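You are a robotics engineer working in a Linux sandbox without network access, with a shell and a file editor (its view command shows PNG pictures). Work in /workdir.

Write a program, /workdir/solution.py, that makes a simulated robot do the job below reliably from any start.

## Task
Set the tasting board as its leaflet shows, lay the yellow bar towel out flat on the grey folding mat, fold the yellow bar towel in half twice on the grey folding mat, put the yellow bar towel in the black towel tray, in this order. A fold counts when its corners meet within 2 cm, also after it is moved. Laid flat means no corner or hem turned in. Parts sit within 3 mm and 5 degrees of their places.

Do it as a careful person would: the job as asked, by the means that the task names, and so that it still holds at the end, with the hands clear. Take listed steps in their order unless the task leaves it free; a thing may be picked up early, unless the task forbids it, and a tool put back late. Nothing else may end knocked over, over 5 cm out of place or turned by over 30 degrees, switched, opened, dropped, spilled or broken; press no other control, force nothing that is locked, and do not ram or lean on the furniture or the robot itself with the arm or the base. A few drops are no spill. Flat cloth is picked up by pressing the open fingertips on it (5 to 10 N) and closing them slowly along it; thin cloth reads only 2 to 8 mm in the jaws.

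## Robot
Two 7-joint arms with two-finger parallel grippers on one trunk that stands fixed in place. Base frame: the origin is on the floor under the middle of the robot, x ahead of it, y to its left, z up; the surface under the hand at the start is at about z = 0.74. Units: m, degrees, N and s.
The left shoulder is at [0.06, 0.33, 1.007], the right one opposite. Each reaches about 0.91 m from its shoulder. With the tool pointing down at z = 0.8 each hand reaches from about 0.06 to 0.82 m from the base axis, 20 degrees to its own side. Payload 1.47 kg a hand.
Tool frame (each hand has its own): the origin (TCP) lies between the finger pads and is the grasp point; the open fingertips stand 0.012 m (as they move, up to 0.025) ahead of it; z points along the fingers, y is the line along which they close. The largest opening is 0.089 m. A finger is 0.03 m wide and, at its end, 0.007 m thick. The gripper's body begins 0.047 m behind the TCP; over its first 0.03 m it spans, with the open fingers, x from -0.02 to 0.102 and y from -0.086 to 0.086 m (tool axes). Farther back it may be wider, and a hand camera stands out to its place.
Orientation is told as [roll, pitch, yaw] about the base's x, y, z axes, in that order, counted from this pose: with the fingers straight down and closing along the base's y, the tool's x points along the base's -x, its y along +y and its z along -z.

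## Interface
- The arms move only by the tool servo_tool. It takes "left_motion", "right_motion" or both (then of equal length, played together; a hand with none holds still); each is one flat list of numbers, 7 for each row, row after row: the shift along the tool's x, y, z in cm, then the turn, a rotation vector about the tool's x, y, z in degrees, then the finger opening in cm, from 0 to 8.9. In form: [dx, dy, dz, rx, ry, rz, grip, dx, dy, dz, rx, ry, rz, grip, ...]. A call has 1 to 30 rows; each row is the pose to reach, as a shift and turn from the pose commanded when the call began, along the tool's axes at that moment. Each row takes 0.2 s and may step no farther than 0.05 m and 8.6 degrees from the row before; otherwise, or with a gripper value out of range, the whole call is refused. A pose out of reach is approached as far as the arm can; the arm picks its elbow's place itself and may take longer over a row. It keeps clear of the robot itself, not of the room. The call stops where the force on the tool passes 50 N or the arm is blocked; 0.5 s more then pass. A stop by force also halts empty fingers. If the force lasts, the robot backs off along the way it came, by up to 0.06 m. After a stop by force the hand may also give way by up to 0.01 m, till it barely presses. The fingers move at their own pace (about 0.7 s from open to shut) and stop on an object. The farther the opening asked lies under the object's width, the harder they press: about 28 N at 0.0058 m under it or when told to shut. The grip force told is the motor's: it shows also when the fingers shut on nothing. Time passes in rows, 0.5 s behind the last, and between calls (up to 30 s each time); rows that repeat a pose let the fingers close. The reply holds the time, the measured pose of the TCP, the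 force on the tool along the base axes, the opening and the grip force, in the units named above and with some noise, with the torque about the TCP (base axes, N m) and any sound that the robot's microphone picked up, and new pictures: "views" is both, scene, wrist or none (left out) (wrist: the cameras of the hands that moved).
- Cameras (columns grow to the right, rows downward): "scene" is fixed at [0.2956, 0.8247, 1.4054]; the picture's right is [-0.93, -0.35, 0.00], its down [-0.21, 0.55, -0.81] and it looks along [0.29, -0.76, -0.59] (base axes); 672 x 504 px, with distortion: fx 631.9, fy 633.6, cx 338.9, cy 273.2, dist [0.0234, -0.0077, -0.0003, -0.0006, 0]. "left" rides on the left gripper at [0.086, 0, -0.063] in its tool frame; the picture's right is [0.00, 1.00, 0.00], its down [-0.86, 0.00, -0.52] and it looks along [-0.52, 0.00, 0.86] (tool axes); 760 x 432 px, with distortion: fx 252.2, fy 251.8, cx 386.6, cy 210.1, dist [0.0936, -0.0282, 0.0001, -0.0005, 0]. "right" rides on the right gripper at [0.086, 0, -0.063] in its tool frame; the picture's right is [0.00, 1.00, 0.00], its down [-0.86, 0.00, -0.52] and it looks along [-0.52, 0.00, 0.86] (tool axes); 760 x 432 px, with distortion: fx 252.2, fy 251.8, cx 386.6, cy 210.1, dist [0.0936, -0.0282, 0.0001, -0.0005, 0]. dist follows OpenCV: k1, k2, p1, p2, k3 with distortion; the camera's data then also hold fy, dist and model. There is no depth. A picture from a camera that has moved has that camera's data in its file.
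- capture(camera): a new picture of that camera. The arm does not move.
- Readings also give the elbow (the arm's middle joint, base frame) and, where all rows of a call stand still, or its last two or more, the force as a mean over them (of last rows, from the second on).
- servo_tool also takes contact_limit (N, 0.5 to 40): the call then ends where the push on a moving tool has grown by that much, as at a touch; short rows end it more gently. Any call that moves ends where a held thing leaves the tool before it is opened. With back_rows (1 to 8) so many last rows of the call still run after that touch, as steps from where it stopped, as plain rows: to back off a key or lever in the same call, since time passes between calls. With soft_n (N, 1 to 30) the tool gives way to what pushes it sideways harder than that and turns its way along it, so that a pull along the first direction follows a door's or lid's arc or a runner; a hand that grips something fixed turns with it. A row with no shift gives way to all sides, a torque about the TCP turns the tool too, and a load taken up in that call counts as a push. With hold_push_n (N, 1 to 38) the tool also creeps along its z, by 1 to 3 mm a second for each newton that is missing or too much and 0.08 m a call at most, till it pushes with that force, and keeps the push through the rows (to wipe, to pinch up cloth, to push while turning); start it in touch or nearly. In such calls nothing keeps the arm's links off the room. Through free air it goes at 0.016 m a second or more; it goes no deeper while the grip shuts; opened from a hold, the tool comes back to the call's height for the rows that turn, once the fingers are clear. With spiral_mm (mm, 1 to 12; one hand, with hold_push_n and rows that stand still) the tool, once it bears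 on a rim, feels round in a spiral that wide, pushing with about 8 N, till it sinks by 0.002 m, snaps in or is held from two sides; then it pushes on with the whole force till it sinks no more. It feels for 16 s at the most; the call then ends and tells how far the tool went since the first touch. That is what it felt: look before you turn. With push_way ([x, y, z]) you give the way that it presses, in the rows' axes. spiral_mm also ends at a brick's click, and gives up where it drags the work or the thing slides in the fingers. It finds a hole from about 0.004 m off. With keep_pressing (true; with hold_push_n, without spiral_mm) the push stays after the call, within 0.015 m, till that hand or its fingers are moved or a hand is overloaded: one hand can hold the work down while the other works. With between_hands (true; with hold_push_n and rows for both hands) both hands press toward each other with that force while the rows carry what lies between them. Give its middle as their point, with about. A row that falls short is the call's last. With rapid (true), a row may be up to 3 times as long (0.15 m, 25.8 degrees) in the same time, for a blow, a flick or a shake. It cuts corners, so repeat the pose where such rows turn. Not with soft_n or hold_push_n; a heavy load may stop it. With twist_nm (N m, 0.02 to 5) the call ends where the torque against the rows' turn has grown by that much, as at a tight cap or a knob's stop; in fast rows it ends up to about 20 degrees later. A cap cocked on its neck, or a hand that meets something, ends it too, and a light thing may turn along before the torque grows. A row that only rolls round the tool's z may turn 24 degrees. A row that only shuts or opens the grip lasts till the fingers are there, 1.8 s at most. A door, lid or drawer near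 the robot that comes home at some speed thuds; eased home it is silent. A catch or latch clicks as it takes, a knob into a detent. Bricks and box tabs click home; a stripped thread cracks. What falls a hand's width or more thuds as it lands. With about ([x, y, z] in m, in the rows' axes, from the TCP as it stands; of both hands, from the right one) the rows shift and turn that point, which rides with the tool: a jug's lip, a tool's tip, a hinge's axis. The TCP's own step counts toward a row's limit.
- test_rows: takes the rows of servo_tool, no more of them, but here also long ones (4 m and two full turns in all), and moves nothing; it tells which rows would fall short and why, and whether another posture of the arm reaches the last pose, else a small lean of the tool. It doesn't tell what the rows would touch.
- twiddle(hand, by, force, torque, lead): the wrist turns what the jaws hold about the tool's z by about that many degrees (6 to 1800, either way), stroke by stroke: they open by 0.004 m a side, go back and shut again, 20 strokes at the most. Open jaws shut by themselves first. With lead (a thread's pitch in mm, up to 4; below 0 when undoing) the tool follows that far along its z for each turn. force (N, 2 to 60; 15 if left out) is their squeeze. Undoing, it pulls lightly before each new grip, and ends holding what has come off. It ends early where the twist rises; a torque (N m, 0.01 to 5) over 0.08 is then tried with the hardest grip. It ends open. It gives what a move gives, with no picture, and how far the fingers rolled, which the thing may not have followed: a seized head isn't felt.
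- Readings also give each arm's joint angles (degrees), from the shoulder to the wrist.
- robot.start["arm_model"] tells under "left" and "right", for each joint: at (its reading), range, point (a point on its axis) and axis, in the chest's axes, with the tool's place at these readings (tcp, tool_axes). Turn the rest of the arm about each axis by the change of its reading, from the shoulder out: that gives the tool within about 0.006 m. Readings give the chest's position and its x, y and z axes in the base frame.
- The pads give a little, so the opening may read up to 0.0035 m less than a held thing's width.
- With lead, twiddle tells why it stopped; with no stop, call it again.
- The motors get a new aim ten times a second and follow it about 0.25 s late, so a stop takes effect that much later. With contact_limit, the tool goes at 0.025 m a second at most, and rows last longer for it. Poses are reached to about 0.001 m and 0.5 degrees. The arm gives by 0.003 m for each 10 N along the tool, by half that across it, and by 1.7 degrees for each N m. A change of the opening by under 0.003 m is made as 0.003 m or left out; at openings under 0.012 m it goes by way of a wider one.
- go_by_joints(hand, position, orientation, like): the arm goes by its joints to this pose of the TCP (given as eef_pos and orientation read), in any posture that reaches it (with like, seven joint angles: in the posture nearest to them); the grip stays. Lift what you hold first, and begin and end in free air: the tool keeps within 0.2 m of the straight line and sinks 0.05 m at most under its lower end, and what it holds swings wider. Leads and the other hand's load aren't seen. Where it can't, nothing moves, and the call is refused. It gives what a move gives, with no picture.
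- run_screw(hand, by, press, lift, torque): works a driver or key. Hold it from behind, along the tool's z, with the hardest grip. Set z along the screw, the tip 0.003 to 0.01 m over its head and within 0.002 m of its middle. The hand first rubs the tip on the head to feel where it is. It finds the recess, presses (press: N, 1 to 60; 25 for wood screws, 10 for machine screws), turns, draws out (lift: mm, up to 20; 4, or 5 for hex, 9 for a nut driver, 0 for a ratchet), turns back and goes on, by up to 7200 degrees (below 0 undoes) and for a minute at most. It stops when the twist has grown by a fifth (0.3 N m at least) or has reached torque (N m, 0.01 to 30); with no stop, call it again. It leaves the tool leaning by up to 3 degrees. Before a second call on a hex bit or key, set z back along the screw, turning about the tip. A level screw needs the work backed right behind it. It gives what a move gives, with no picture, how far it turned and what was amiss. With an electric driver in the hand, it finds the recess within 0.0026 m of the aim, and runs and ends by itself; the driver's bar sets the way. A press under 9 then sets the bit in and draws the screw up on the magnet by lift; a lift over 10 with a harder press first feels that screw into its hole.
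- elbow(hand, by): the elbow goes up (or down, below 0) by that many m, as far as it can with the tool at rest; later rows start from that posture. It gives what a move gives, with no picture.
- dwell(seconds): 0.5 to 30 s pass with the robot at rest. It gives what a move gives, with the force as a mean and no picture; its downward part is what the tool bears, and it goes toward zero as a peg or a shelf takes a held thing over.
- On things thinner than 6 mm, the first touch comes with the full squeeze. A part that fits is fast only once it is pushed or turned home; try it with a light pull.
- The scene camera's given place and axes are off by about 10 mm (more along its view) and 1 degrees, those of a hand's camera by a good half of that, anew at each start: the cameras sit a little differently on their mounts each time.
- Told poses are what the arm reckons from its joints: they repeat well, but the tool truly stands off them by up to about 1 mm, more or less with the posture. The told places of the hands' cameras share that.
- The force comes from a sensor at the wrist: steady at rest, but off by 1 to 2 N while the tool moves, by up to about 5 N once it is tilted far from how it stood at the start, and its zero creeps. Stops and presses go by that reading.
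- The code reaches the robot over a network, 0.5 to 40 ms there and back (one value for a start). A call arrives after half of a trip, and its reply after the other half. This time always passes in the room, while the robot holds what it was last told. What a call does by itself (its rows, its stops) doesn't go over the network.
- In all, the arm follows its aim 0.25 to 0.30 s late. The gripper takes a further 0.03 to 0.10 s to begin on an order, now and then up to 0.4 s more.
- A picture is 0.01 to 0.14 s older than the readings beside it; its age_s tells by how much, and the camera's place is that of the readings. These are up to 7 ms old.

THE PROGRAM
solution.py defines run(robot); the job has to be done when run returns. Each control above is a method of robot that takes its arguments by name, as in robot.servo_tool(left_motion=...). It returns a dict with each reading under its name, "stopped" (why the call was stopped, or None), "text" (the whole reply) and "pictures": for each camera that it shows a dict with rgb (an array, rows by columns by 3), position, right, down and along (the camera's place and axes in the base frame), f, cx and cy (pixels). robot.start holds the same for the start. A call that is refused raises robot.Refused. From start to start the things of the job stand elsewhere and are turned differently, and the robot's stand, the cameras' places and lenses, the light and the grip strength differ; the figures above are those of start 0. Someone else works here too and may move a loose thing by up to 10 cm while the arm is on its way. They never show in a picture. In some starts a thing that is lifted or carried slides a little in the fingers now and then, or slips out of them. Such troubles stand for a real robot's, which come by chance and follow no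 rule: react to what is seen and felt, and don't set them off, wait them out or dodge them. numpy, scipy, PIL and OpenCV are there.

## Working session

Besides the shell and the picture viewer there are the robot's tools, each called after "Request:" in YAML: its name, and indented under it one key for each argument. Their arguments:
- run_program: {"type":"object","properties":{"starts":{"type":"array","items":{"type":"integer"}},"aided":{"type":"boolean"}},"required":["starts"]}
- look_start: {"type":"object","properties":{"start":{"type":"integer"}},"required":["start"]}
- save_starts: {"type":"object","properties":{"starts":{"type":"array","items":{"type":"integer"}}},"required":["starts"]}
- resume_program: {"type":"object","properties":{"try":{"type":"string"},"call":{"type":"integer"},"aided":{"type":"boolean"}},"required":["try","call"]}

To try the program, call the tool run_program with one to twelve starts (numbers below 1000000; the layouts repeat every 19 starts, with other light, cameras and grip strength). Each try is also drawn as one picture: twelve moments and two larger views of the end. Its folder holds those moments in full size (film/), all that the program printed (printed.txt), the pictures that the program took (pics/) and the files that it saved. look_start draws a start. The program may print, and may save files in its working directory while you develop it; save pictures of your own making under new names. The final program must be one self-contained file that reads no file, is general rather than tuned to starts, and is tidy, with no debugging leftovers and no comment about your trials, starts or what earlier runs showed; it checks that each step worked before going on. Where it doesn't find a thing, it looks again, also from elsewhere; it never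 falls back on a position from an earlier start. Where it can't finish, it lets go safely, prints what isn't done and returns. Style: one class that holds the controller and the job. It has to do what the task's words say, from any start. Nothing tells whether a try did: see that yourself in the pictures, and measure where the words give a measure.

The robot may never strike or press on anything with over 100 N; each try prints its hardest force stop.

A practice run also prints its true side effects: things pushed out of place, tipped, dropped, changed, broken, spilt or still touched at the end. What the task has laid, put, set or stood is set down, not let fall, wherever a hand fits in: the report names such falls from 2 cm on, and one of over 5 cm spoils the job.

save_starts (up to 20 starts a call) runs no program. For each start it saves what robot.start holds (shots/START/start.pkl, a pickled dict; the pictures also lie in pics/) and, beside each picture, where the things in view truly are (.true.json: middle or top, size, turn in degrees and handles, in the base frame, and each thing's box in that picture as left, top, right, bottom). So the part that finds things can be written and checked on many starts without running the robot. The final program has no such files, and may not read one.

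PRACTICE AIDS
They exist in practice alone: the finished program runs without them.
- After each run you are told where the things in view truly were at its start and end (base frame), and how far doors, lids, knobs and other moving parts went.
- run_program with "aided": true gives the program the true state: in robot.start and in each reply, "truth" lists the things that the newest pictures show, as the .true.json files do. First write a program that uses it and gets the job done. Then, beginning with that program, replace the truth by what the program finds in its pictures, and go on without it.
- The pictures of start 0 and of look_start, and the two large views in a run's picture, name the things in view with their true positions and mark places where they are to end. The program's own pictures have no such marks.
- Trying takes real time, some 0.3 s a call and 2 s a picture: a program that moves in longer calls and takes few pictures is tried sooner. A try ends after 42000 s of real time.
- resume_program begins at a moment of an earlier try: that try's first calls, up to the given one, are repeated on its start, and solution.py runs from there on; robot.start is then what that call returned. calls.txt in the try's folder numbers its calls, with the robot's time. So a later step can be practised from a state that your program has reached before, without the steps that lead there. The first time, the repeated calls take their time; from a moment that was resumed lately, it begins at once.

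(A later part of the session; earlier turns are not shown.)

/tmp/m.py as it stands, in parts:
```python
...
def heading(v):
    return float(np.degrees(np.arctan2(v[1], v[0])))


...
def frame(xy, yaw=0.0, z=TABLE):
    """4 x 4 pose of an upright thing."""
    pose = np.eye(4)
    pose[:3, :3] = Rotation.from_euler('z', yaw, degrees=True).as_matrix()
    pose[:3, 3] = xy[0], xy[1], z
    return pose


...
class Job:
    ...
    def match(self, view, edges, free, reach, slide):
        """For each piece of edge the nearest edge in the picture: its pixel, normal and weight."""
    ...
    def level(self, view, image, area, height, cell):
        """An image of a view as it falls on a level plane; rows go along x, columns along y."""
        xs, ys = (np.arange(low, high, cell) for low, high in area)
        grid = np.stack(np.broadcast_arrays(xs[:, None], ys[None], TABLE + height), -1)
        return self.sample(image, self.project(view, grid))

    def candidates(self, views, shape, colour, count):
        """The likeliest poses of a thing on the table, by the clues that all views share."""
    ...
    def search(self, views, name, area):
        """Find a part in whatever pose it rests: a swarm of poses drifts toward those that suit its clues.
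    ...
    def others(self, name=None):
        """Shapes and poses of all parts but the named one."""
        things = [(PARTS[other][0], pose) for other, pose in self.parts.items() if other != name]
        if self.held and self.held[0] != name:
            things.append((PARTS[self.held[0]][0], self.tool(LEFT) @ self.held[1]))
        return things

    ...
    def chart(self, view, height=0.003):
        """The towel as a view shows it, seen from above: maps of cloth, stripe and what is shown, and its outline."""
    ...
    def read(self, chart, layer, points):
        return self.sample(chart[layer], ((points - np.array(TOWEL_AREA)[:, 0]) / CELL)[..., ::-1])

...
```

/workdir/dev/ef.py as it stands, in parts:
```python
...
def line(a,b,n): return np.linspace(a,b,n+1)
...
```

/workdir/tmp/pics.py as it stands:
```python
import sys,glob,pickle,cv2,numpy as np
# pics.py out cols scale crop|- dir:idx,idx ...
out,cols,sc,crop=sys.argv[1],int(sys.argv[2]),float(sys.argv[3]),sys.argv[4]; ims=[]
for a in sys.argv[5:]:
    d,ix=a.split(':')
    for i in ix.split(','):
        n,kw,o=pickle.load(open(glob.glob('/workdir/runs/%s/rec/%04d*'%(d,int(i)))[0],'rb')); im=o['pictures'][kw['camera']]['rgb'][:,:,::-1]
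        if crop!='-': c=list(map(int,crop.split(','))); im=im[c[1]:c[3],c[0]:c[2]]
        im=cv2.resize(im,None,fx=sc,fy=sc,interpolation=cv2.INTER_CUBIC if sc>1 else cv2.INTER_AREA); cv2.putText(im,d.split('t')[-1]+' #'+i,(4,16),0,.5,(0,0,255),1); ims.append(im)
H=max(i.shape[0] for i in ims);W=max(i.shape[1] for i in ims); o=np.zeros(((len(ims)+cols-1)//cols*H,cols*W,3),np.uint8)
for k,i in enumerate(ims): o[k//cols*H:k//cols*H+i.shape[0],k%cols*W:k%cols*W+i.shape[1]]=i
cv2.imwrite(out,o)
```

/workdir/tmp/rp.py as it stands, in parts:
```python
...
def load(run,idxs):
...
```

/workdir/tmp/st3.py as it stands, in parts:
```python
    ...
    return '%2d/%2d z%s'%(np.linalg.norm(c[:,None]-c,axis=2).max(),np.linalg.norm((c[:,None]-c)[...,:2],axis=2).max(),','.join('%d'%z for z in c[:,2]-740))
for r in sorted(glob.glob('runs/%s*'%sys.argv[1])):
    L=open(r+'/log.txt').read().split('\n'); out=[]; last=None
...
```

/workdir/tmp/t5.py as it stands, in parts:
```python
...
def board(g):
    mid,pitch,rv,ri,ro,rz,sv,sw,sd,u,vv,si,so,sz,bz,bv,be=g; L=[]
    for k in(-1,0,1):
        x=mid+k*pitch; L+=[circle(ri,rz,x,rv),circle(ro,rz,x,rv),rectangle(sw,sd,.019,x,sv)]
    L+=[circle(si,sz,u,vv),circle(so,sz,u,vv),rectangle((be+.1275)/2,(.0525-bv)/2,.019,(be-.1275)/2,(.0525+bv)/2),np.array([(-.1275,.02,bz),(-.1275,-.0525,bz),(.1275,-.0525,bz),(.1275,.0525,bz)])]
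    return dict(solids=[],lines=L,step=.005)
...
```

```bash
cd /workdir && cat src/30_see.py
```

```text
    # ------------------------------------------------------------------ pictures

    def look(self, camera):
        return self.view(self.robot.capture(camera=camera)['pictures'][camera], camera)

    def view(self, picture, camera):
        """A picture with its camera's data, colour maps and the hand that took it."""
        view = dict(picture, camera=camera, tool=self.tool(camera), width=self.width(camera))
        view['axes'] = np.array([picture['right'], picture['down'], picture['along']])
        view['image'] = cv2.GaussianBlur(picture['rgb'].astype(np.float32), (0, 0), 0.7)
        hue, sat, value = cv2.split(cv2.cvtColor(view['image'] / 255, cv2.COLOR_RGB2HSV))
        hue -= 8 * ramp(value, 0.92, 1) * (hue < 36)    # Glare turns orange toward yellow.
        for name, (middle, spread, least) in HUES.items():
            view[name] = ramp(abs(wrap(hue - middle)), 1.5 * spread, spread) * ramp(sat, least / 2, least)
        view['white'] = ramp(sat, 0.24, 0.12) * ramp(value, 0.2, 0.35)
        weakest = view['image'].min(2)
        view['pale'] = view['white'] * ramp(weakest / np.percentile(weakest, 99.8), 0.4, 0.9)
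        red, _, blue = cv2.split(view['image'])
        cool = (blue - red) / (blue + red + 30)
        view['blue'] = ramp(cool - np.percentile(cool, 90), -0.11, -0.05)
        view['dark'] = ramp(value / np.percentile(value, 70), 0.9, 0.4)
        slopes = [cv2.Sobel(view['image'], -1, *way) for way in ((1, 0), (0, 1))]
        view['edge'] = ramp(norm(np.dstack(slopes), axis=2) / 8, 3, 15)
        view['free'] = ~self.shadow(view, [(self.fingers(view['width']), view['tool'])])
        return view

    @staticmethod
    def fingers(width):
        tip = tip_length(width)
        return {'solids': [np.array([(x, side * (width / 2 + y), tip - back)
                                     for back, thick in ((0, 0.007), (0.04, 0.02), (0.075, 0.04))
                                     for x in (-0.015, 0.015) for y in (0, thick)]) for side in (1, -1)]}

    def project(self, view, points, mount=None):
        """Pixels of points of the base frame; mount is the camera's offset from its told place."""
        mount = self.mount[view['camera']] if mount is None else mount
        seen = (np.asarray(points) - view['position']) @ view['axes'].T - mount[3:]
        seen = seen @ cv2.Rodrigues(mount[:3])[0]
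        depth = np.maximum(seen[..., 2], 1e-3)
        x, y = seen[..., 0] / depth, seen[..., 1] / depth
        k1, k2, p1, p2, _ = view['dist']
        r2 = np.minimum(x * x + y * y, 3.2)
        gain = 1 + k1 * r2 + k2 * r2 * r2
        return np.stack([view['f'] * (x * gain + 2 * p1 * x * y + p2 * (r2 + 2 * x * x)) + view['cx'],
                         view['fy'] * (y * gain + p1 * (r2 + 2 * y * y) + 2 * p2 * x * y) + view['cy']], -1)

    @staticmethod
    def sample(image, pixels):
        pixels = np.atleast_2d(pixels).astype(np.float32)
        flat = pixels.ndim == 2
        values = cv2.remap(image.astype(np.float32, copy=False), pixels[None] if flat else pixels,
                           None, cv2.INTER_LINEAR)
        return values[0] if flat else values

    def shadow(self, view, things, margin=3):
        """Mask of the pixels that the given (shape, pose) pairs cover."""
        mask = np.zeros(view['rgb'].shape[:2], np.uint8)
        for shape, pose in things:
            for solid in shape['solids']:
                pixels = np.clip(self.project(view, carry(pose, solid)), -5000, 5000)
                cv2.fillConvexPoly(mask, cv2.convexHull(pixels.round().astype(np.int32)), 1)
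        return cv2.dilate(mask, np.ones((2 * margin + 1,) * 2, np.uint8)) > 0

    def outline(self, view, shape, pose):
        """Short pieces (start, end; own frame) of the edges that a shape shows in a view."""
        def pieces(line):
            counts = np.ceil(norm(np.diff(line, axis=0), axis=1) / shape['step'] + 1e-9).astype(int)
            marks = np.r_[0, np.cumsum(counts)]
            cuts = np.stack([np.interp(np.arange(marks[-1] + 1), marks, column) for column in line.T], 1)
            return np.stack([cuts[:-1], cuts[1:]], 1)

        def outside(edges, covers):
            for j in covers:
                corners = pixels[j][hulls[j]]
                sides = np.roll(corners, -1, 0) - corners
                offsets = self.project(view, carry(pose, edges.mean(1)))[:, None] - corners
                beyond = offsets[..., 0] * sides[:, 1] - offsets[..., 1] * sides[:, 0]
                edges = edges[(beyond > 0.3 * norm(sides, axis=1)).any(1)]
            return edges

        solids = shape['solids']
        pixels = [self.project(view, carry(pose, solid)).astype(np.float32) for solid in solids]
        hulls = [cv2.convexHull(corners, returnPoints=False).ravel() for corners in pixels]
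        every = range(len(solids))
        return np.concatenate(
            [outside(pieces(line), [j for j in every if solids[j][0, 2] >= line[0, 2]]) for line in shape['lines']]
            + [outside(pieces(solids[i][np.r_[hulls[i], hulls[i][0]]]), [j for j in every if j != i]) for i in every])

    def match(self, view, edges, free, reach, slide):
        """For each piece of edge the nearest edge in the picture: its pixel, normal and weight."""
        start, end = self.project(view, edges).transpose(1, 0, 2)
        middle, along = (start + end) / 2, end - start
        normal = along[:, ::-1] * (1, -1) / (norm(along, axis=1, keepdims=True) + 1e-9)
        shown = (self.sample(free, middle) > 0.99) & (norm(along, axis=1) > 0.5)
        shown &= ((middle > 4) & (middle < vec(*free.shape[::-1]) - 5)).all(1)
        if slide and shown.any():
            shifts = np.array(list(itertools.product(range(-slide, slide + 1), repeat=2)))
            spots = middle[shown] + shifts[:, None]
            step = self.sample(view['image'], spots + normal[shown]) - self.sample(view['image'], spots - normal[shown])
            middle = middle + shifts[np.minimum(norm(step, axis=-1), 40).mean(1).argmax()]
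        offsets = np.arange(-reach - 1, reach + 1.01, 0.5)
        profile = self.sample(view['image'], middle[:, None] + normal[:, None] * offsets[:, None])
        slope = norm(profile[:, 2:] - profile[:, :-2], axis=-1)
        before, here, after, offsets = slope[:, :-2], slope[:, 1:-1], slope[:, 2:], offsets[2:-2]
        peak = (here >= before) & (here >= after)
        best = np.arange(len(here)), (np.minimum(here, 30) * peak * np.exp(-(offsets / reach) ** 2)).argmax(1)
        bend = np.minimum(before[best] - 2 * here[best] + after[best], -1e-3)
        offset = offsets[best[1]] + 0.25 * (before[best] - after[best]) / bend * peak[best]
        weight = ramp(here[best], 3, 12) * peak[best]
        return (middle + normal * offset[:, None])[shown], normal[shown], weight[shown], shown

    def fit(self, views, shape, pose, slack, reaches=(4, 3, 2, 2, 1.5), slide=0, hiders=(), calibrate=False):
        """Move a shape till its edges lie on those in the views.

        slack tells how far it may go along and about its own axes (m, degrees). With calibrate, the
        camera's mount is fitted too. Returns the pose and the share of its edges that were found,
        counted in the direction that has fewest.
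        """
        def moved(x):
            step = np.eye(4)
            step[:3, :3], step[:3, 3] = cv2.Rodrigues(np.radians(x[3:6]))[0], x[:3]
            return pose @ step

        def misfit(x):
            return np.concatenate([((self.project(view, carry(moved(x), points), x[6:]) - found) * normal).sum(1)
                                   for view, points, found, normal, _ in matches])

        camera = views[0]['camera']
        frees = [view['free'] & ~self.shadow(view, hiders) for view in views]
        scale = np.r_[slack, np.full(6, 0.01 * calibrate)]
        loose = np.flatnonzero(scale)
        x = np.r_[np.zeros(6), self.mount[camera]]
        for stage, reach in enumerate(reaches):
            matches = []
            for view, free in zip(views, frees):
                edges = self.outline(view, shape, moved(x))
                *found, shown = self.match(view, carry(moved(x), edges), free, reach, slide * (stage == 0))
                matches.append((view, edges[shown].mean(1), *found))
            weight = np.concatenate([m[-1] for m in matches])
            if weight.sum() < 8:
                return pose, 0.0
            for turn in range(3):
                error = misfit(x)
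                trust = weight if slide and stage == turn == 0 else weight / (1 + (3 * error / reach) ** 2)
                slopes = np.stack([(misfit(x + 1e-3 * scale * (np.arange(12) == i)) - error) * 1e3 for i in loose], 1)
                x[loose] -= scale[loose] * np.linalg.solve(
                    slopes.T * trust @ slopes + np.eye(len(loose)),
                    slopes.T * trust @ error + x[loose] / scale[loose])
            self.mount[camera] = x[6:].copy()
        normals = np.concatenate([m[3] for m in matches])
        found = normals.T * (weight * ramp(abs(misfit(x)), 1.2, 0.6)) @ normals
        return moved(x), float(np.linalg.eigvals(np.linalg.solve(normals.T @ normals + np.eye(2), found)).real.min())

    def level(self, view, image, area, height, cell):
        """An image of a view as it falls on a level plane; rows go along x, columns along y."""
        xs, ys = (np.arange(low, high, cell) for low, high in area)
        grid = np.stack(np.broadcast_arrays(xs[:, None], ys[None], TABLE + height), -1)
        return self.sample(image, self.project(view, grid))

    def candidates(self, views, shape, colour, count):
        """The likeliest poses of a thing on the table, by the clues that all views share."""
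        area, cell = shape['area'], shape['cell']
        layers = []
        for clue, _, points in shape['clues']:
            seen, shown = (sum(self.level(view, image(view), area, points[0, 2], cell) for view in views)
                           for image in (lambda v: v[colour if clue == 'own' else clue] * v['free'],
                                         lambda v: v['free']))
            layers.append(seen / np.maximum(shown, min(3, len(views))))
        scores = []
        for turn in shape['turns']:
            score = 0
            for layer, (_, weight, points) in zip(layers, shape['clues']):
                cells = np.round(carry(frame((0, 0), turn), points)[:, :2] / cell).astype(int)
                half = abs(cells).max()
                kernel = np.zeros((2 * half + 1,) * 2, np.float32)
                np.add.at(kernel, tuple((cells + half).T), weight / len(points))
                score = score + cv2.filter2D(layer, -1, kernel)
            scores.append(score)
        best = np.max(scores, 0)
        peaks = np.argwhere((best == ndimage.maximum_filter(best, 11)) & (best > 0.1))
        peaks = sorted(map(tuple, peaks), key=lambda peak: -best[peak])[:count]
        return [(frame(np.array(area)[:, 0] + cell * vec(*peak),
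                       shape['turns'][np.argmax([score[peak] for score in scores])]), best[peak])
                for peak in peaks]


    def search(self, views, name, area):
        """Find a part in whatever pose it rests: a swarm of poses drifts toward those that suit its clues.

        Returns the pose and the share of its edges that were found.
        """
        def amount(clue, points):
            seen = sum(self.sample(layer, self.project(view, points)) for view, layer in zip(views, layers[clue]))
            return seen[..., 0] / np.maximum(seen[..., 1], 2)

        def rate(axes, feet):
            lowest = (np.vstack(shape['solids']) @ axes[:, 2].T + feet[:, 2]).min(0) - TABLE
            score = sum(weight * amount(clue, feet[:, None] + points @ axes.transpose(0, 2, 1)).mean(1)
                        for clue, weight, points in shape['body'])
            return score - 30 * np.maximum(abs(lowest - 0.01) - 0.011, 0) - 0.3 * (axes[:, 2, 2] < -0.8)

        def swarm(places):
            turns = Rotation.from_quat(self.dice.normal(size=(len(places), 4)))
            for spread in np.geomspace(1, 0.06, 14):
                kept = np.repeat(np.argsort(-rate(turns.as_matrix(), places - turns.apply(middle)))[:150], 8)
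                noise = self.dice.normal(0, spread, (len(kept), 6))
                noise[::8] = 0
                places, turns = places[kept] + 0.008 * noise[:, :3], turns[kept] * Rotation.from_rotvec(0.4 * noise[:, 3:])
            return places[0], turns[0]

        def settle(place, turn, slide=0):
            pose = np.eye(4)
            pose[:3, :3], pose[:3, 3] = turn.as_matrix(), place - turn.apply(middle)
            for slide in sorted({slide, 0}, reverse=True):
                pose, share = self.fit(views, {**shape, 'lines': []}, pose, slack, slide=slide, hiders=self.others(name))
            return rate(pose[None, :3, :3], pose[None, :3, 3])[0] * share, pose, share

        shape, colour, _ = PARTS[name]
        middle, slack = vec(0, 0, shape['height'] / 2), (0.003, 0.003, 0.003, 5, 5, 5 * (shape is SIGN))
        frees = [view['free'] & ~self.shadow(view, self.others(name), 0) for view in views]
        layers = {clue: [np.dstack([view[colour if clue == 'own' else clue] * free, free]) for view, free in zip(views, frees)]
                  for clue, _, _ in shape['body']}
        main = shape['body'][0][0]
        places = self.dice.uniform(*np.array([*area, (TABLE + 0.004, TABLE + 0.05)]).T, (300, 300, 3))
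        around = np.mean([amount(main, places + (*0.04 * unit(way), 0)) for way in range(0, 360, 90)], 0)
        places = places.reshape(-1, 3)[np.argsort((around - amount(main, places)).ravel())[:400]]
        found = []
        for _ in range(8):
            near = places[norm(places - places[0], axis=1) < 0.04]
            found.append(settle(*swarm(near[self.dice.integers(len(near), size=3000)])))
            places = places[np.argsort(norm(places - places[0], axis=1) < 0.015, kind='stable')]
        # The clues hardly tell which way a squat part lies; its edges do.
        xy = carry(max(found, key=lambda entry: entry[0])[1], middle)[:2]
        found += [settle(vec(*xy, TABLE + shape['width'] / 2), Rotation.from_euler('xz', (90, way), degrees=True), 7)
                  for way in range(0, 360, 24)]
        return max(found, key=lambda entry: entry[0])[1:]

    def find_flat(self, views, shape, least):
        """The pose of the mat or the tray, or None if less than that share of its edges shows."""
        for pose, _ in self.candidates(views, shape, None, 3):
            pose, share = self.fit(views, shape, pose, (0.01, 0.01, 0, 0, 0, 3), hiders=self.others())
            if share > least:
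                return pose
        return None

    def calibrate(self, views, shape, pose, slack):
        """Fit a camera's mount along with a shape, from several beginnings. Returns the pose and its share."""
        camera, fits = views[0]['camera'], []
        for first in (12, 5):
            self.mount[camera], moved = np.zeros(6), pose
            for slide in (first, 6, 3):
                moved, share = self.fit(views, shape, moved, slack, slide=slide, hiders=self.others(), calibrate=True)
                fits.append((moved, share, self.mount[camera]))
        pose, share, self.mount[camera] = max(fits, key=lambda fit: fit[1])
        self.note('calibrate', share, self.mount[camera] * 1000)
        return pose, share
```

```bash
cd /workdir && cat src/40_board.py
```

```text
    # ------------------------------------------------------------------ the tasting board

    def seat(self, name):
        return self.board @ frame(PARTS[name][2], z=PARTS[name][0]['floor'])

    def seated(self, name):
        """Whether the part was last seen standing in its place."""
        if not self.stands(name):
            return False
        offset = np.linalg.inv(self.seat(name)) @ self.parts[name]
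        square = PARTS[name][0] is not SIGN or abs(wrap(heading(offset[:2, 0]), 180)) < 4
        return square and norm(offset[:3, 3]) < 0.0028

    def stands(self, name):
        """Whether the part was last seen standing on the table or on the floor of its seat."""
        return name in self.parts and self.parts[name][2, 2] > 1 - 1e-9

    def others(self, name=None):
        """Shapes and poses of all parts but the named one."""
        things = [(PARTS[other][0], pose) for other, pose in self.parts.items() if other != name]
        if self.held and self.held[0] != name:
            things.append((PARTS[self.held[0]][0], self.tool(LEFT) @ self.held[1]))
        return things

    def fit_part(self, views, name, pose, slide=0, hiders=()):
        """Fit an upright part near a pose. A sign is tried at several places along its plate, and turns."""
        shape = PARTS[name][0]
        slack = 0.005, 0.005, 0, 0, 0, 8 * (shape is SIGN)
        best = self.fit(views, shape, pose, slack, slide=slide, hiders=hiders)
        for along, turn in ((0.004, 0), (-0.004, 0), (0, 9), (0, -9), (0.008, 0), (-0.008, 0)):
            if shape is SIGN and best[1] < 0.8:
                other = self.fit(views, shape, pose @ frame((along, 0), turn, 0), slack, slide=slide, hiders=hiders)
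                best = max(best, other, key=lambda fit: fit[1])
        return best

    def fit_board(self, views, slide=0):
        """Bring the board's pose up to date; False if it isn't where it was."""
        pose, share = self.fit(views, BOARD, self.board, (0.01, 0.01, 0, 0, 0, 3), slide=slide, hiders=self.others())
        if share > 0.6:
            self.board = pose
        return share > 0.6

    def look_around(self, xy, yaws):
        """Close views of a place from several sides."""
        views = []
        for yaw in yaws:
            self.travel({LEFT: aim(xy + 0.03 * unit(yaw), 0.92, yaw, -8 * unit(yaw))}, grip=OPEN)
            views.append(self.look(LEFT))
        return views

    def find_board(self, views):
        """Find the board. The first time, it also serves to calibrate the left hand's camera."""
        slack, fits, mount = (0.02, 0.02, 0, 0, 0, 5), [], self.mount[LEFT]
        for (pose, _), flip in itertools.product(self.candidates(views, BOARD, None, 2), (0, 180)):
            fits.append(self.fit(views, BOARD, pose @ frame((0, 0), flip, 0), slack, slide=10, calibrate=self.board is None))
            self.mount[LEFT] = mount
        pose, share = max(fits, key=lambda fit: fit[1], default=(None, 0))
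        if share > 0.3 and self.board is None:
            pose, share = self.calibrate(views + self.look_around(pose[:2, 3], (270, 180, 90)), BOARD, pose, slack)
        if share < (0.65 if self.board is None else 0.42):
            return False
        self.board = pose
        return True

    def find_part(self, views, name):
        shape, colour, _ = PARTS[name]
        if self.coloured(views, name, self.seat(name)):
            pose, share = self.fit_part(views, name, self.seat(name))
            if share > 0.48:
                return pose
        for pose, score in self.candidates(views, shape, colour, 4):
            pose, share = self.fit_part(views, name, pose)
            if share > 0.42 and share * score > 0.22 and self.coloured(views, name, pose):
                return pose
        return None

    def coloured(self, views, name, pose):
        """Whether what stands at a pose has the part's colour."""
        shape, colour, _ = PARTS[name]
        points = carry(pose, np.vstack([clue[2] for clue in shape['clues'][:2]]))

        def amount(kind):
            return sum(self.sample(view[kind] * view['free'], self.project(view, points)).sum() for view in views)
        rivals = max(amount(other) for other in COLUMNS if other != colour)
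        return amount(colour) > max(0.4 * rivals, 0.05 * amount('free'))

    def survey(self, wanted):
        """Find the board and the parts from above; look from other places too while a wanted one is missing."""
        views = []
        for shift, height in (((0, 0), 1.06), ((0.08, -0.1), 1.04), ((-0.04, 0.05), 1.02), ((0.15, 0), 1.08)):
            views = views[-2:]
            for *xy, yaw in ((0.38, 0.19, 90), (0.45, 0.12, 180), (0.45, 0.38, 180), (0.38, 0.40, 270)):
                self.travel({LEFT: aim(vec(*xy) + shift, height, yaw)}, grip=None if self.held else OPEN)
                views.append(self.look(LEFT))
            if not self.find_board(views):
                continue
            found = {name: self.find_part(views, name) for name in PARTS if not (self.held and self.held[0] == name)}
            self.parts = {name: pose for name, pose in found.items() if pose is not None}
            for name in [name for name in found if name not in self.parts]:
                pose, share = self.search(views, name, PARTS_AREA)
                self.note('search', name, share, pose[:3, 3], pose[:3, 2])
                if share > 0.42:
                    self.parts[name] = pose
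            if self.mat is None:
                self.mat = self.find_flat(views, MAT, 0.55)
            if self.mat is not None and all(name in self.parts for name in wanted):
                return views
        missing = [name for name in wanted if name not in self.parts] + ['board or the mat']
        raise RuntimeError(f'cannot find the {missing[0]}')

    def grips(self, name):
        """The ways to take a part as it stands or lies: tool pose in the part's frame, width, and a bonus."""
        shape, down = PARTS[name][0], -self.parts[name][2, :3]
        if down[2] < -0.8:
            height = shape['hold'] + tip_length(shape['width'])
            return [(matrix(aim((0, 0), height, turn)), shape['width'], 0)
                    for turn in range(0, 360, 180 if shape is SIGN else 10)]
        grips = []
        for (height, width), side, lean in itertools.product(shape['waists'], (1, -1), (0, -25)):
            y = side * np.cross(down, (0, 0, 1))
            if shape is SIGN:
                y, width = (vec(side, 0, 0), width) if abs(down[0]) < 0.7 else (vec(0, side, 0), shape['width'])
            y /= norm(y)
            z = np.cross(np.cross(y, down), y)
            z /= norm(z)
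            grip = np.eye(4)
            grip[:3, :3] = np.c_[np.cross(y, z), y, z] @ Rotation.from_euler('y', lean, degrees=True).as_matrix()
            depth = shape['depth'] + 0.015 * np.sin(np.radians(lean))
            grip[:3, 3] = (0, 0, height) + depth * z - tip_length(width) * grip[:3, 2]
            best = height == shape['waists'][0][0] and grip[2, 0] > 0
            if best or not lean:
                grips.append((grip, width, 0.002 * best - lean * 2e-4))
        return grips

    def room(self, name, tool, opening):
        """The least gap between the open hand and the things around a part, and which thing that is."""
        things = {'board': carry(self.board, BOARD['clues'][0][2])}
        for other in self.parts.keys() - {name}:
            solids = [solid[::1 + len(solid) // 32] for solid in PARTS[other][0]['solids']]
            things[other] = carry(self.parts[other], np.vstack([np.vstack(s + s[:, None]) / 2 for s in solids]))
        tip = tip_length(opening)
        boxes = (-0.015, 0.015, opening / 2 + 0.012, tip), (-0.02, 0.02, opening / 2 + 0.035, tip - 0.05), (0, 0.102, 0.04, -0.047)
        gaps = []
        for other, points in things.items():
            x, y, z = carry(np.linalg.inv(tool), points).T
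            gaps += [(np.max([low - x, x - high, abs(y) - half, z - end], 0).min(), other) for low, high, half, end in boxes]
        return min(gaps)

    def choose_grip(self, name, skip=0):
        """The roomiest grip within reach (or a later one): pose in the part's frame, width, gap and nearest thing."""
        ranked = []
        for grip, width, bonus in self.grips(name):
            middle = easy_yaw(LEFT, self.parts[name][:2, 3])
            pose = unmatrix(self.parts[name] @ grip, middle)
            gap, nearest = self.room(name, matrix(pose), width + PLAY)
            ranked.append((min(gap, 0.015) + bonus * (gap > 0.003) - abs(pose[3] - middle) * 2e-5, pose, grip, width, gap, nearest))
        ranked.sort(key=lambda entry: -entry[0])
        ranked = (ranked * 3)[skip % 3:][:len(ranked)]
        for last in (False, True):
            for _, pose, *choice in ranked:
                if self.reaches(LEFT, aim(pose, 0.93, pose[3]), pose):
                    return choice
            if not last:
                self.untangle(LEFT, ranked[0][1][3])
        return ranked[0][2:]

    def close_on(self, name, grip, width, short=0.004):
        """From just behind a grip, feel down to it and shut. It may end that much short. Returns whether the part is held."""
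        goal = unmatrix(self.parts[name] @ grip, self.told[LEFT][3])
        if self.feel(LEFT, goal, 3, pace=0.005):
            self.go(LEFT, self.shifted(LEFT, up=0.0007 + tip_length(width) - tip_length(width + PLAY)))
        if norm(self.pose(LEFT)[:3] - goal[:3]) < short:
            self.play({LEFT: [(self.told[LEFT], w) for w in (max(width + 0.004, 0.013), *[max(width - 0.008, 0)] * 3)]})
            if -0.0045 < self.width(LEFT) - width < 0.004:
                in_hand = np.linalg.inv(self.tool(LEFT)) @ self.parts.pop(name)
                in_hand[1, 3] = 0
                self.held = name, in_hand
                return True
        self.go(LEFT, grip=width + PLAY, rest=3)
        return False

    def take_part(self, name):
        """Take a standing part by its top; False if it was gone or the fingers missed it."""
        def above(z, turn=0):
            pose = unmatrix(self.parts[name] @ grip, yaw)
            return aim(pose, z, pose[3] + turn)

        shape = PARTS[name][0]
        grip, width, _, _ = self.choose_grip(name)
        middle = easy_yaw(LEFT, self.parts[name][:2, 3])
        yaw = unmatrix(self.parts[name] @ grip, middle)[3]
        self.travel({LEFT: above(0.88, 50 * np.sign(middle - yaw) * (shape is SIGN))}, clear=0.9, grip=OPEN)
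        views = []
        for last in (False, True):
            views.append(self.look(LEFT))
            pose, share = self.fit_part(views, name, self.parts[name], slide=0 if last else 5)
            self.note('take', name, share, (pose - self.parts[name])[:2, 3] * 1000)
            if share < 0.45 or not self.coloured(views[-1:], name, pose):
                return False
            self.parts[name] = pose
            if not last:
                self.go(LEFT, above(0.875), grip=width + PLAY, rest=2)
                self.go(LEFT, above(pose[2, 3] + shape['height'] + 0.036), rest=1)
        self.go(LEFT, above(self.pose(LEFT)[2]))
        return self.close_on(name, grip, width)

    def take_fallen(self, name, attempt):
        """Take a part that lies or leans, after clearing away a part that is in the way."""
        shape = PARTS[name][0]
        xy = carry(self.parts[name], (0, 0, shape['height'] / 2))[:2]
        views = self.look_around(xy, easy_yaw(LEFT, xy) + vec(110, 0, -110) + 25 * (attempt % 3 - 1))
        pose, share = self.search(views, name, np.c_[xy - 0.07, xy + 0.07])
        self.note('fallen', name, share, pose[:3, 3], pose[:3, 2])
        if share < 0.4:
            return False
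        self.parts[name] = pose
        grip, width, gap, nearest = self.choose_grip(name, attempt)
        self.note('grip', width, gap, nearest, unmatrix(pose @ grip, 180))
        if gap < 0.001 and self.stands(nearest):
            if self.take_part(nearest):
                self.put_aside()
            return False
        behind = unmatrix(pose @ grip @ frame((0, 0), z=-0.05), easy_yaw(LEFT, xy))
        self.travel({LEFT: behind}, grip=width + PLAY)
        return self.close_on(name, grip, width, short=shape['depth'] + 0.002)

    def put_aside(self):
        """Put the held part on a free spot of the mat: standing if the grip allows it, else lying ready for that."""
        name, in_hand = self.held
        shape = PARTS[name][0]
        tilt = np.degrees(np.arctan2(in_hand[0, 2], -in_hand[2, 2]))
        stand = -30 < tilt < 74
        lean = tilt if stand else np.clip(tilt - 90 * np.sign(tilt), -25, 65)
        yaw = 150 if tilt > -30 else -30
        around = np.vstack([carry(self.board, BOARD['clues'][0][2])] + [pose[:3, 3] for pose in self.parts.values()])
        spots = sorted((vec(x, y) for x in (0.36, 0.42, 0.48) for y in np.arange(-0.06, -0.25, -0.02)),
                       key=lambda spot: norm(spot - SHOULDER[LEFT]))
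        spot = max(spots, key=lambda spot: min(norm(around[:, :2] - spot, axis=1).min(), 0.14,
                                               norm(around[:, :2] - spot - 0.15 * unit(150), axis=1).min() + 0.04))
        down = aim(spot, 0, yaw, -lean * unit(yaw))
        down[:2] += spot - carry(matrix(down) @ in_hand, (0, 0, shape['height']))[:2]
        down[2] = TABLE - carry(matrix(down) @ in_hand, np.vstack(shape['solids']))[:, 2].min()
        self.note('aside', name, tilt, down)
        if self.travel({LEFT: down + (0, 0, 0.025, 0, 0, 0)}) or self.width(LEFT) > self.grip[LEFT] + 0.003:
            self.feel(LEFT, aim(self.told[LEFT], down[2] - 0.01, yaw, self.told[LEFT][4:]), 2.5, pace=0.003)
            pose = self.tool(LEFT) @ in_hand
            self.parts[name] = frame(pose[:2, 3], heading(pose[:2, 0])) if stand else pose
            self.go(LEFT, grip=max(self.width(LEFT) + PLAY, 0.07), rest=4)
            self.go(LEFT, unmatrix(self.tool(LEFT) @ frame((0, 0), z=-0.06), yaw), pace=0.02)
        self.held = None

    def check_held(self, view):
        """See how the part sits in the fingers now, as it may have slid down; False if it is no longer there."""
        name, in_hand = self.held
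        shape = PARTS[name][0]
        if self.width(LEFT) < shape['width'] - 0.005:
            return False
        slack = 0.001, 0.001, 0.001, 0.5, 0.5, 0.5 * (shape is SIGN)
        fits = [self.fit([view], shape, frame((0, 0), z=-drop) @ view['tool'] @ in_hand, slack)
                for drop in np.arange(0, 0.02, 0.002)]
        pose, share = max([(fits[0][0], fits[0][1] + 0.1)] + fits, key=lambda fit: fit[1])
        self.note('held', name, share, (np.linalg.inv(view['tool']) @ pose - in_hand)[:3, 3] * 1000)
        self.held = name, np.linalg.inv(view['tool']) @ pose
        return True

    def seat_yaw(self, name):
        """The hand's yaw at a part's place: its fingers close across the board."""
        middle = easy_yaw(LEFT, self.seat(name)[:2, 3])
        return middle + wrap(heading(self.board[:2, 0]) - middle, 180)

    def over_seat(self, name, yaw, gap):
        """The hand's pose that holds the part upright with its foot that far over its seat."""
        in_hand = self.held[1]
        part = matrix(aim((0, 0), 0, yaw)) @ in_hand
        turn = heading(part[:2, 0]) - heading(self.board[:2, 0])
        if PARTS[name][0] is SIGN:
            turn -= wrap(turn, 180)
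        return unmatrix(self.seat(name) @ frame((0, 0), turn, gap) @ np.linalg.inv(in_hand), yaw)

    def seat_part(self, name):
        """Carry the held part to its place and set it down there; False if it was lost or doesn't go in."""
        shape = PARTS[name][0]
        for attempt in range(5):
            yaw = self.seat_yaw(name)
            over = self.over_seat(name, yaw, shape['rim'] + 0.012)
            far = norm(self.pose(LEFT)[:2] - over[:2]) > 0.006 or abs(self.pose(LEFT)[3] - over[3]) > 5
            self.travel({LEFT: over}, clear=self.over_seat(name, yaw, 0.092)[2] if far else 0)
            view = self.look(LEFT)
            if not self.check_held(view):
                return False
            if not self.fit_board([view], slide=4):
                self.survey([])
                continue
            self.go(LEFT, self.over_seat(name, yaw, shape['rim'] + 0.004), pace=0.01, rest=1)
            self.go(LEFT, self.over_seat(name, yaw, shape['rim'] + 0.002))
            self.feel(LEFT, self.over_seat(name, yaw, -0.004), 2.5, pace=0.002)
            gap = self.pose(LEFT)[2] - self.over_seat(name, yaw, 0)[2]
            self.note('gap', name, gap * 1000, self.reading['left_force'])
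            if gap < 0.45 * shape['rim']:
                self.go(LEFT, grip=shape['width'] + PLAY - 0.002, rest=3)
                self.held, self.parts[name] = None, self.seat(name)
                self.go(LEFT, self.shifted(LEFT, up=0.03), aim(self.told[LEFT], 0.885, self.told[LEFT][3]), pace=0.02)
                return True
        self.put_aside()
        return False

    def confirm(self, name):
        """Whether a close look shows the part standing in its place."""
        self.travel({LEFT: aim(self.seat(name)[:2, 3], 0.885, self.seat_yaw(name))}, clear=0.885, grip=OPEN)
        self.go(LEFT, rest=2)
        view = self.look(LEFT)
        pose, share = self.fit_part([view], name, self.seat(name))
        self.note('set', name, share, (pose - self.seat(name))[:2, 3] * 1000)
        if share > 0.5 and self.fit_board([view]) and self.coloured([view], name, pose):
            self.parts[name] = pose
            return self.seated(name)
        return False

    def set_part(self, name):
        """Bring a part to its place. Returns whether it was not there yet."""
        misses = 0
        for turn in range(10):
            if name not in self.parts and not self.confirm(name) and name not in self.parts:
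                self.survey([name])
            if self.seated(name) or norm((self.parts[name] - self.seat(name))[:3, 3]) < 0.015 and self.confirm(name):
                return turn > 0
            if not self.stands(name) or misses % 3 == 2:
                if self.take_fallen(name, misses):
                    self.put_aside()
                    misses = 0
                    continue
            elif self.take_part(name) and self.seat_part(name) and self.confirm(name):
                return True
            misses += 1
            self.held = None
            self.parts.pop(name, None)
        raise RuntimeError(f'the {name} is not in its place')

    def set_board(self):
        """Put every part in its place, and look the board over till that needs no more handling."""
        for _ in range(4):
            self.survey([name for name in PARTS if not self.seated(name)])
            if not any([self.set_part(name) for name in PARTS]):
                return
        raise RuntimeError('not every part stays in its place')
```

```bash
cd /workdir && cat tmp/rp.py && python - <<'E'
exec(open('tmp/rp.py').read())
j,views=load('134_start441',[355,357,359,361])
print(j.board[:2,3])
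for p,s in j.candidates(views,BOARD,None,5): print(p[:2,3],heading(p[:2,0]),s, [round(j.fit(views,BOARD,p@frame((0,0),f,0),(0.02,0.02,0,0,0,5),slide=10)[1],2) for f in (0,180)])
print(j.fit(views,BOARD,j.board,(0.02,0.02,0,0,0,5),slide=10)[1],j.fit(views,BOARD,j.board,(0.02,0.02,0,0,0,5),slide=4,hiders=j.others())[1])
E
python tmp/pics.py tmp/a.png 2 0.8 - 134_start441:357 134_start442:302,319,329
```

```text
import pickle,glob,numpy as np
np.set_printoptions(precision=3,suppress=True,linewidth=200)
src=''.join(open(f).read() for f in sorted(glob.glob('/workdir/src/*.py')))
g={}; exec(src,g); globals().update(g); Job.note=lambda s,*a:print(*a)
class R: pass
def load(run,idxs):
    d='/workdir/runs/'+run; r=R(); r.start=pickle.load(open(glob.glob(d+'/rec/0000*')[0],'rb'))[2]; j=Job(r); views=[]
    j.__dict__.update(pickle.load(open(d+'/rec/state_%04d.pkl'%idxs[-1],'rb')))
    for i in idxs:
        k=i
        while not any(w in glob.glob(d+'/rec/%04d*'%k)[0] for w in('servo','joints','elbow','start.')): k-=1
        j.reading=pickle.load(open(glob.glob(d+'/rec/%04d*'%k)[0],'rb'))[2]
        n,kw,o=pickle.load(open(glob.glob(d+'/rec/%04d*'%i)[0],'rb')); v=j.view(o['pictures'][kw['camera']],kw['camera']); v['truth']=o.get('truth'); views.append(v)
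    return j,views
[0.545 0.254]
[ 0.242 -0.162] 89.99999999999999 0.5412948 [0.14, 0.03]
[0.54  0.253] 89.99999999999999 0.4825824 [0.25, 0.61]
[0.23  0.535] 89.99999999999999 0.44774255 [0.11, 0.12]
[ 0.242 -0.242] 95.0 0.44246286 [0.13, 0.12]
[0.227 0.562] 85.0 0.42482185 [0.12, 0.12]
0.6090871909351571 0.9756445444112981
```

View /workdir/tmp/a.png

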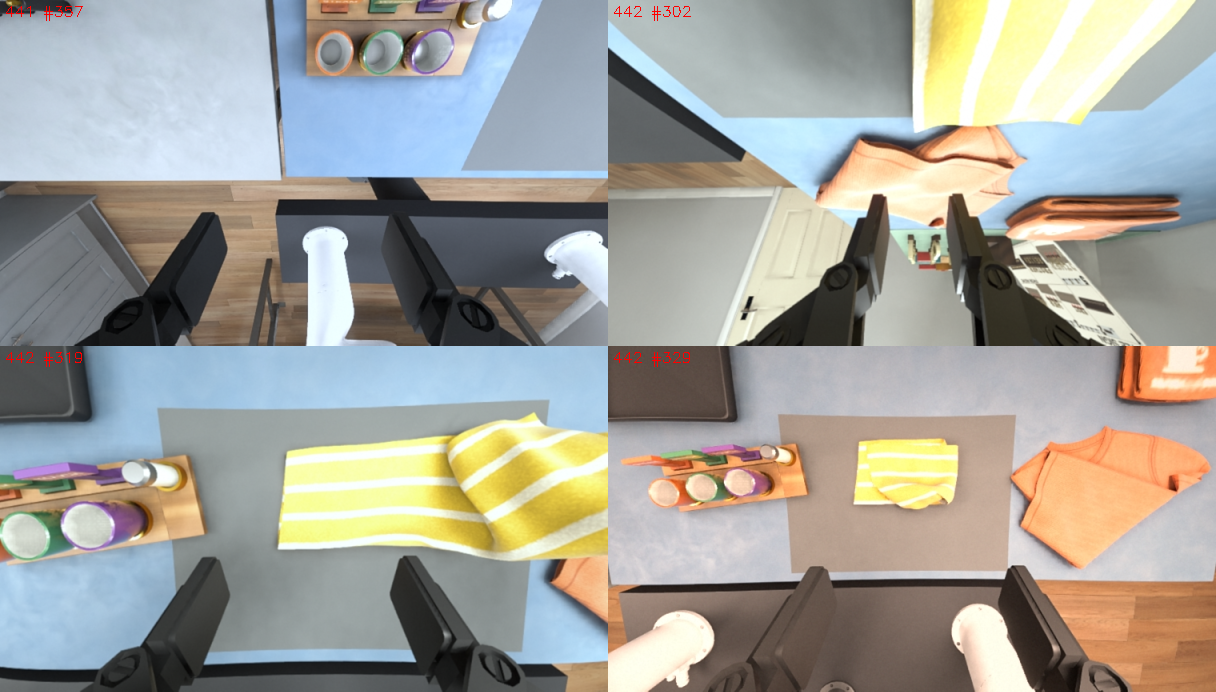

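```bash
cd /workdir && grep -h " clasp " runs/11[1-9]_*/log.txt runs/134_*/log.txt | awk '{print $3}' | sort -n | uniq -c | tr '\n' ';'; echo; for r in runs/117_* runs/134_*; do echo $(basename $r) $(grep " FOLD " $r/log.txt | sed 's/.*FOLD//; s/\.[0-9]*//g' | tr -s ' ') $(grep " lifter " $r/log.txt | awk '{print $4}'); done
```

```text
      1 1.5;      2 2.2;      1 2.3;      1 2.6;     11 2.7;     11 2.8;     18 2.9;      1 3.1;
117_start424 [-3 -1 1 6 3 ] [-3 -7 5 7 4] 2.3
117_start425 [-0 1 -1 11 4] [ 0 1 6 11 4] 3.6
117_start426 [-1 -0 -1 12 4] [-3 -3 1 2 4] 2.4
117_start427 [-1 -0 -0 9 2 ] [-3 -7 5 5 4] 2.4
117_start428 [-2 -2 2 11 2] [-1 -6 6 5 1 ] 2.7
117_start429 [-1 0 -1 9 3] [-1 -2 6 2 2] 2.1
117_start430 [-1 -3 -1 11 3] [-1 -8 6 8 2] 2.4
117_start431 [-2 -1 -3 11 5] [-3 -5 5 5 5 ] 2.4
117_start432 [-3 0 -0 6 4] [-3 -6 5 5 5] 2.9
117_start433 [-5 -0 -2 13 5] [-5 -4 3 6 5] 2.4
117_start434 [-2 -4 -0 9 4] [-3 -7 4 2 7] 2.3
117_start435 [-4 0 1 11 4] [-3 -2 1 1 4 ] 2.5
134_start436 [-2 -5 -3 9 3] [-2 -7 5 3 2] 2.3
134_start437 [-2 -3 1 10 2] [-0 -6 3 3 2] 2.4
134_start438 [-3 -1 1 12 4] [-3 -4 1 2 5] 2.2
134_start439 [ 0 3 -0 10 2] [-3 -2 3 7 5] 2.5
134_start440 [-2 1 -0 11 3] [-4 -3 4 5 5] 2.4
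134_start441 [-2 -1 -2 8 4] [-4 -5 5 5 4] 1.9
134_start442 [-2 -3 -0 13 3] [ -4 0 -15 7 14] 2.2
134_start443 [-2 -0 0 11 2] [ 1 -7 5 4 2] 2.7
134_start444 [-3 -1 -1 8 4] [-4 -7 3 5 4] 2.3
134_start445 [-2 2 0 9 3] [-3 -3 7 3 2] 2.8
134_start446 [-0 0 -2 11 3] [ 1 -7 3 4 3] 2.4
134_start447 [-2 -3 -2 8 4] [-5 -3 4 3 3] 2.7
```

```bash
cd /workdir && for s in 439 444 438; do grep "look\|hems\|set " runs/134_start$s/log.txt | awk '/ hems /{k=NR} {a[NR]=$0} END{for(i=k-1;i<=k+3;i++) print a[i]}' | cut -c1-150; done; python tmp/pics.py tmp/a.png 3 1.5 280,60,520,260 134_start439:314,318,333 134_start444:296,300,315
```

```text
#320 look left [[489,-108,755],[493,-113,745],[492,-100,743],[492,-103,741]] top 768 open 0.27 d 11 3 15 13 14 10
  t616 hems [426.679 -98.972] 92.291 -0.45 5.3
  t634 set 8.555
#333 look left [[739,339,765],[743,340,748],[740,353,745],[743,340,745]] top 771 open 0.26 d 17 13 20 13 24 3
#335 look left [[739,339,765],[743,340,748],[740,353,745],[743,340,745]] top 771 open 0.26 d 17 13 20 13 24 3
#302 look left [[486,-44,753],[486,-51,752],[489,-41,750],[489,-43,741]] top 772 open 0.26 d 7 9 12 10 5 13
  t570 hems [424.27  -36.971] 95.194 -0.45 5.2
  t587 set 8.755
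#315 look left [[682,403,763],[683,390,760],[684,405,745],[689,392,745]] top 776 open 0.26 d 13 13 22 21 18 16
#317 look left [[682,403,763],[683,390,760],[684,405,745],[689,392,745]] top 776 open 0.26 d 13 13 22 21 18 16
#318 look left [[485,-113,749],[485,-114,748],[486,-113,744],[485,-116,741]] top 779 open 0.27 d 1 4 8 4 5 7
  t603 hems [ 426.508 -112.949] 95.262 -0.45 5.2
  t621 set 9.055
#331 look left [[731,357,750],[732,355,749],[733,354,745],[735,340,745]] top 778 open 0.25 d 2 14 18 4 6 15
#333 look left [[731,357,750],[732,355,749],[733,354,745],[735,340,745]] top 778 open 0.25 d 2 14 18 4 6 15
```

```bash
cd /workdir && python tmp/pics.py tmp/a.png 3 1.6 250,40,530,250 134_start439:314,320,333 134_start444:296,302,315 134_start438:312,318,331
```

```text
(no output)
```

View /workdir/tmp/a.png

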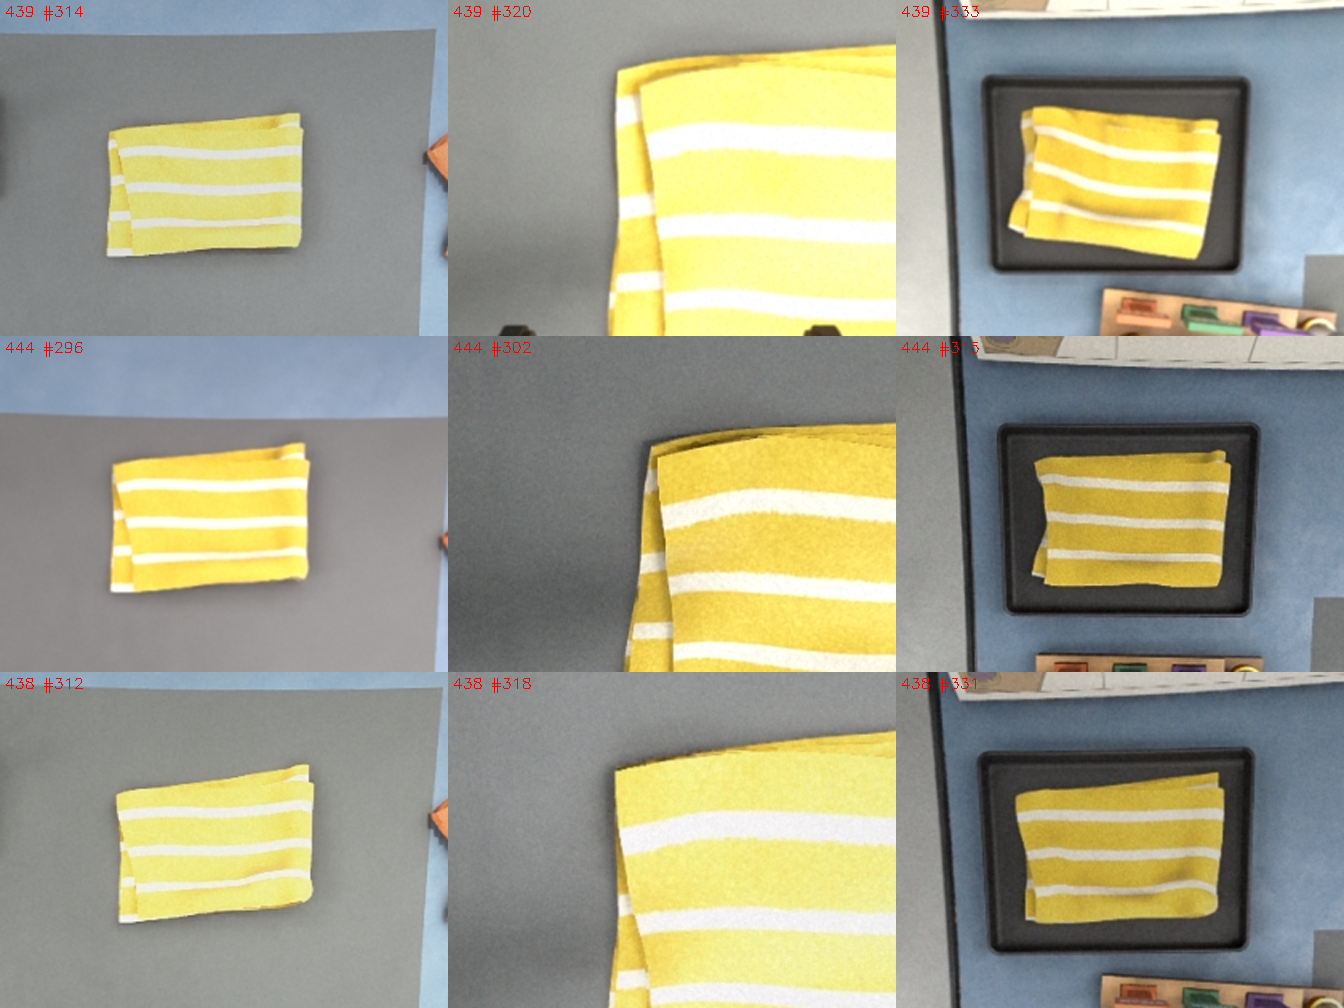

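```bash
cd /workdir && cat > tmp/lev.py <<'E'
import sys,re
exec(open('tmp/rp.py').read())
# levelled pictures round the towel: lev.py PREFIX PATTERN (the look just before the last line with the pattern) [cols]
tiles=[]
for r in sorted(glob.glob('runs/%s*'%sys.argv[1])):
    L=open(r+'/log.txt').read().split('\n'); ks=[i for i,l in enumerate(L) if re.search(sys.argv[2],l)]
    if not ks: continue
    i=int(re.match(r'#(\d+)',[l for l in L[:ks[-1]] if ' look left' in l or ' look right' in l][-1]).group(1))
    j,(v,)=load(r[5:],[i]); c=j.chart(v,.008); m=c['middle'] if c['whole'] or 1 else 0
    top=c['rim'][:,1].max(); area=((m[0]-.09,m[0]+.09),(top-.225,top+.015))
    im=j.level(v,v['rgb'],area,.008,.00075)[::-1,::-1].astype(np.uint8).copy()
    g=im.astype(np.float32); im=np.clip((g-60)*1.25,0,255).astype(np.uint8)
    cv2.line(im,(5,232),(5+27,232),(255,0,0),2); cv2.putText(im,'%s #%d'%(r[5:8]+'/'+r.split('start')[1],i),(40,235),0,.45,(255,0,0),1); tiles.append(im[:240,:320])
n=int(sys.argv[3]) if len(sys.argv)>3 else 4
while len(tiles)%n: tiles.append(tiles[0]*0)
cv2.imwrite('tmp/a.png',np.vstack([np.hstack(tiles[i:i+n]) for i in range(0,len(tiles),n)])[...,::-1])
E
python tmp/lev.py 134 ' hems '
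```

```text
(no output)
```

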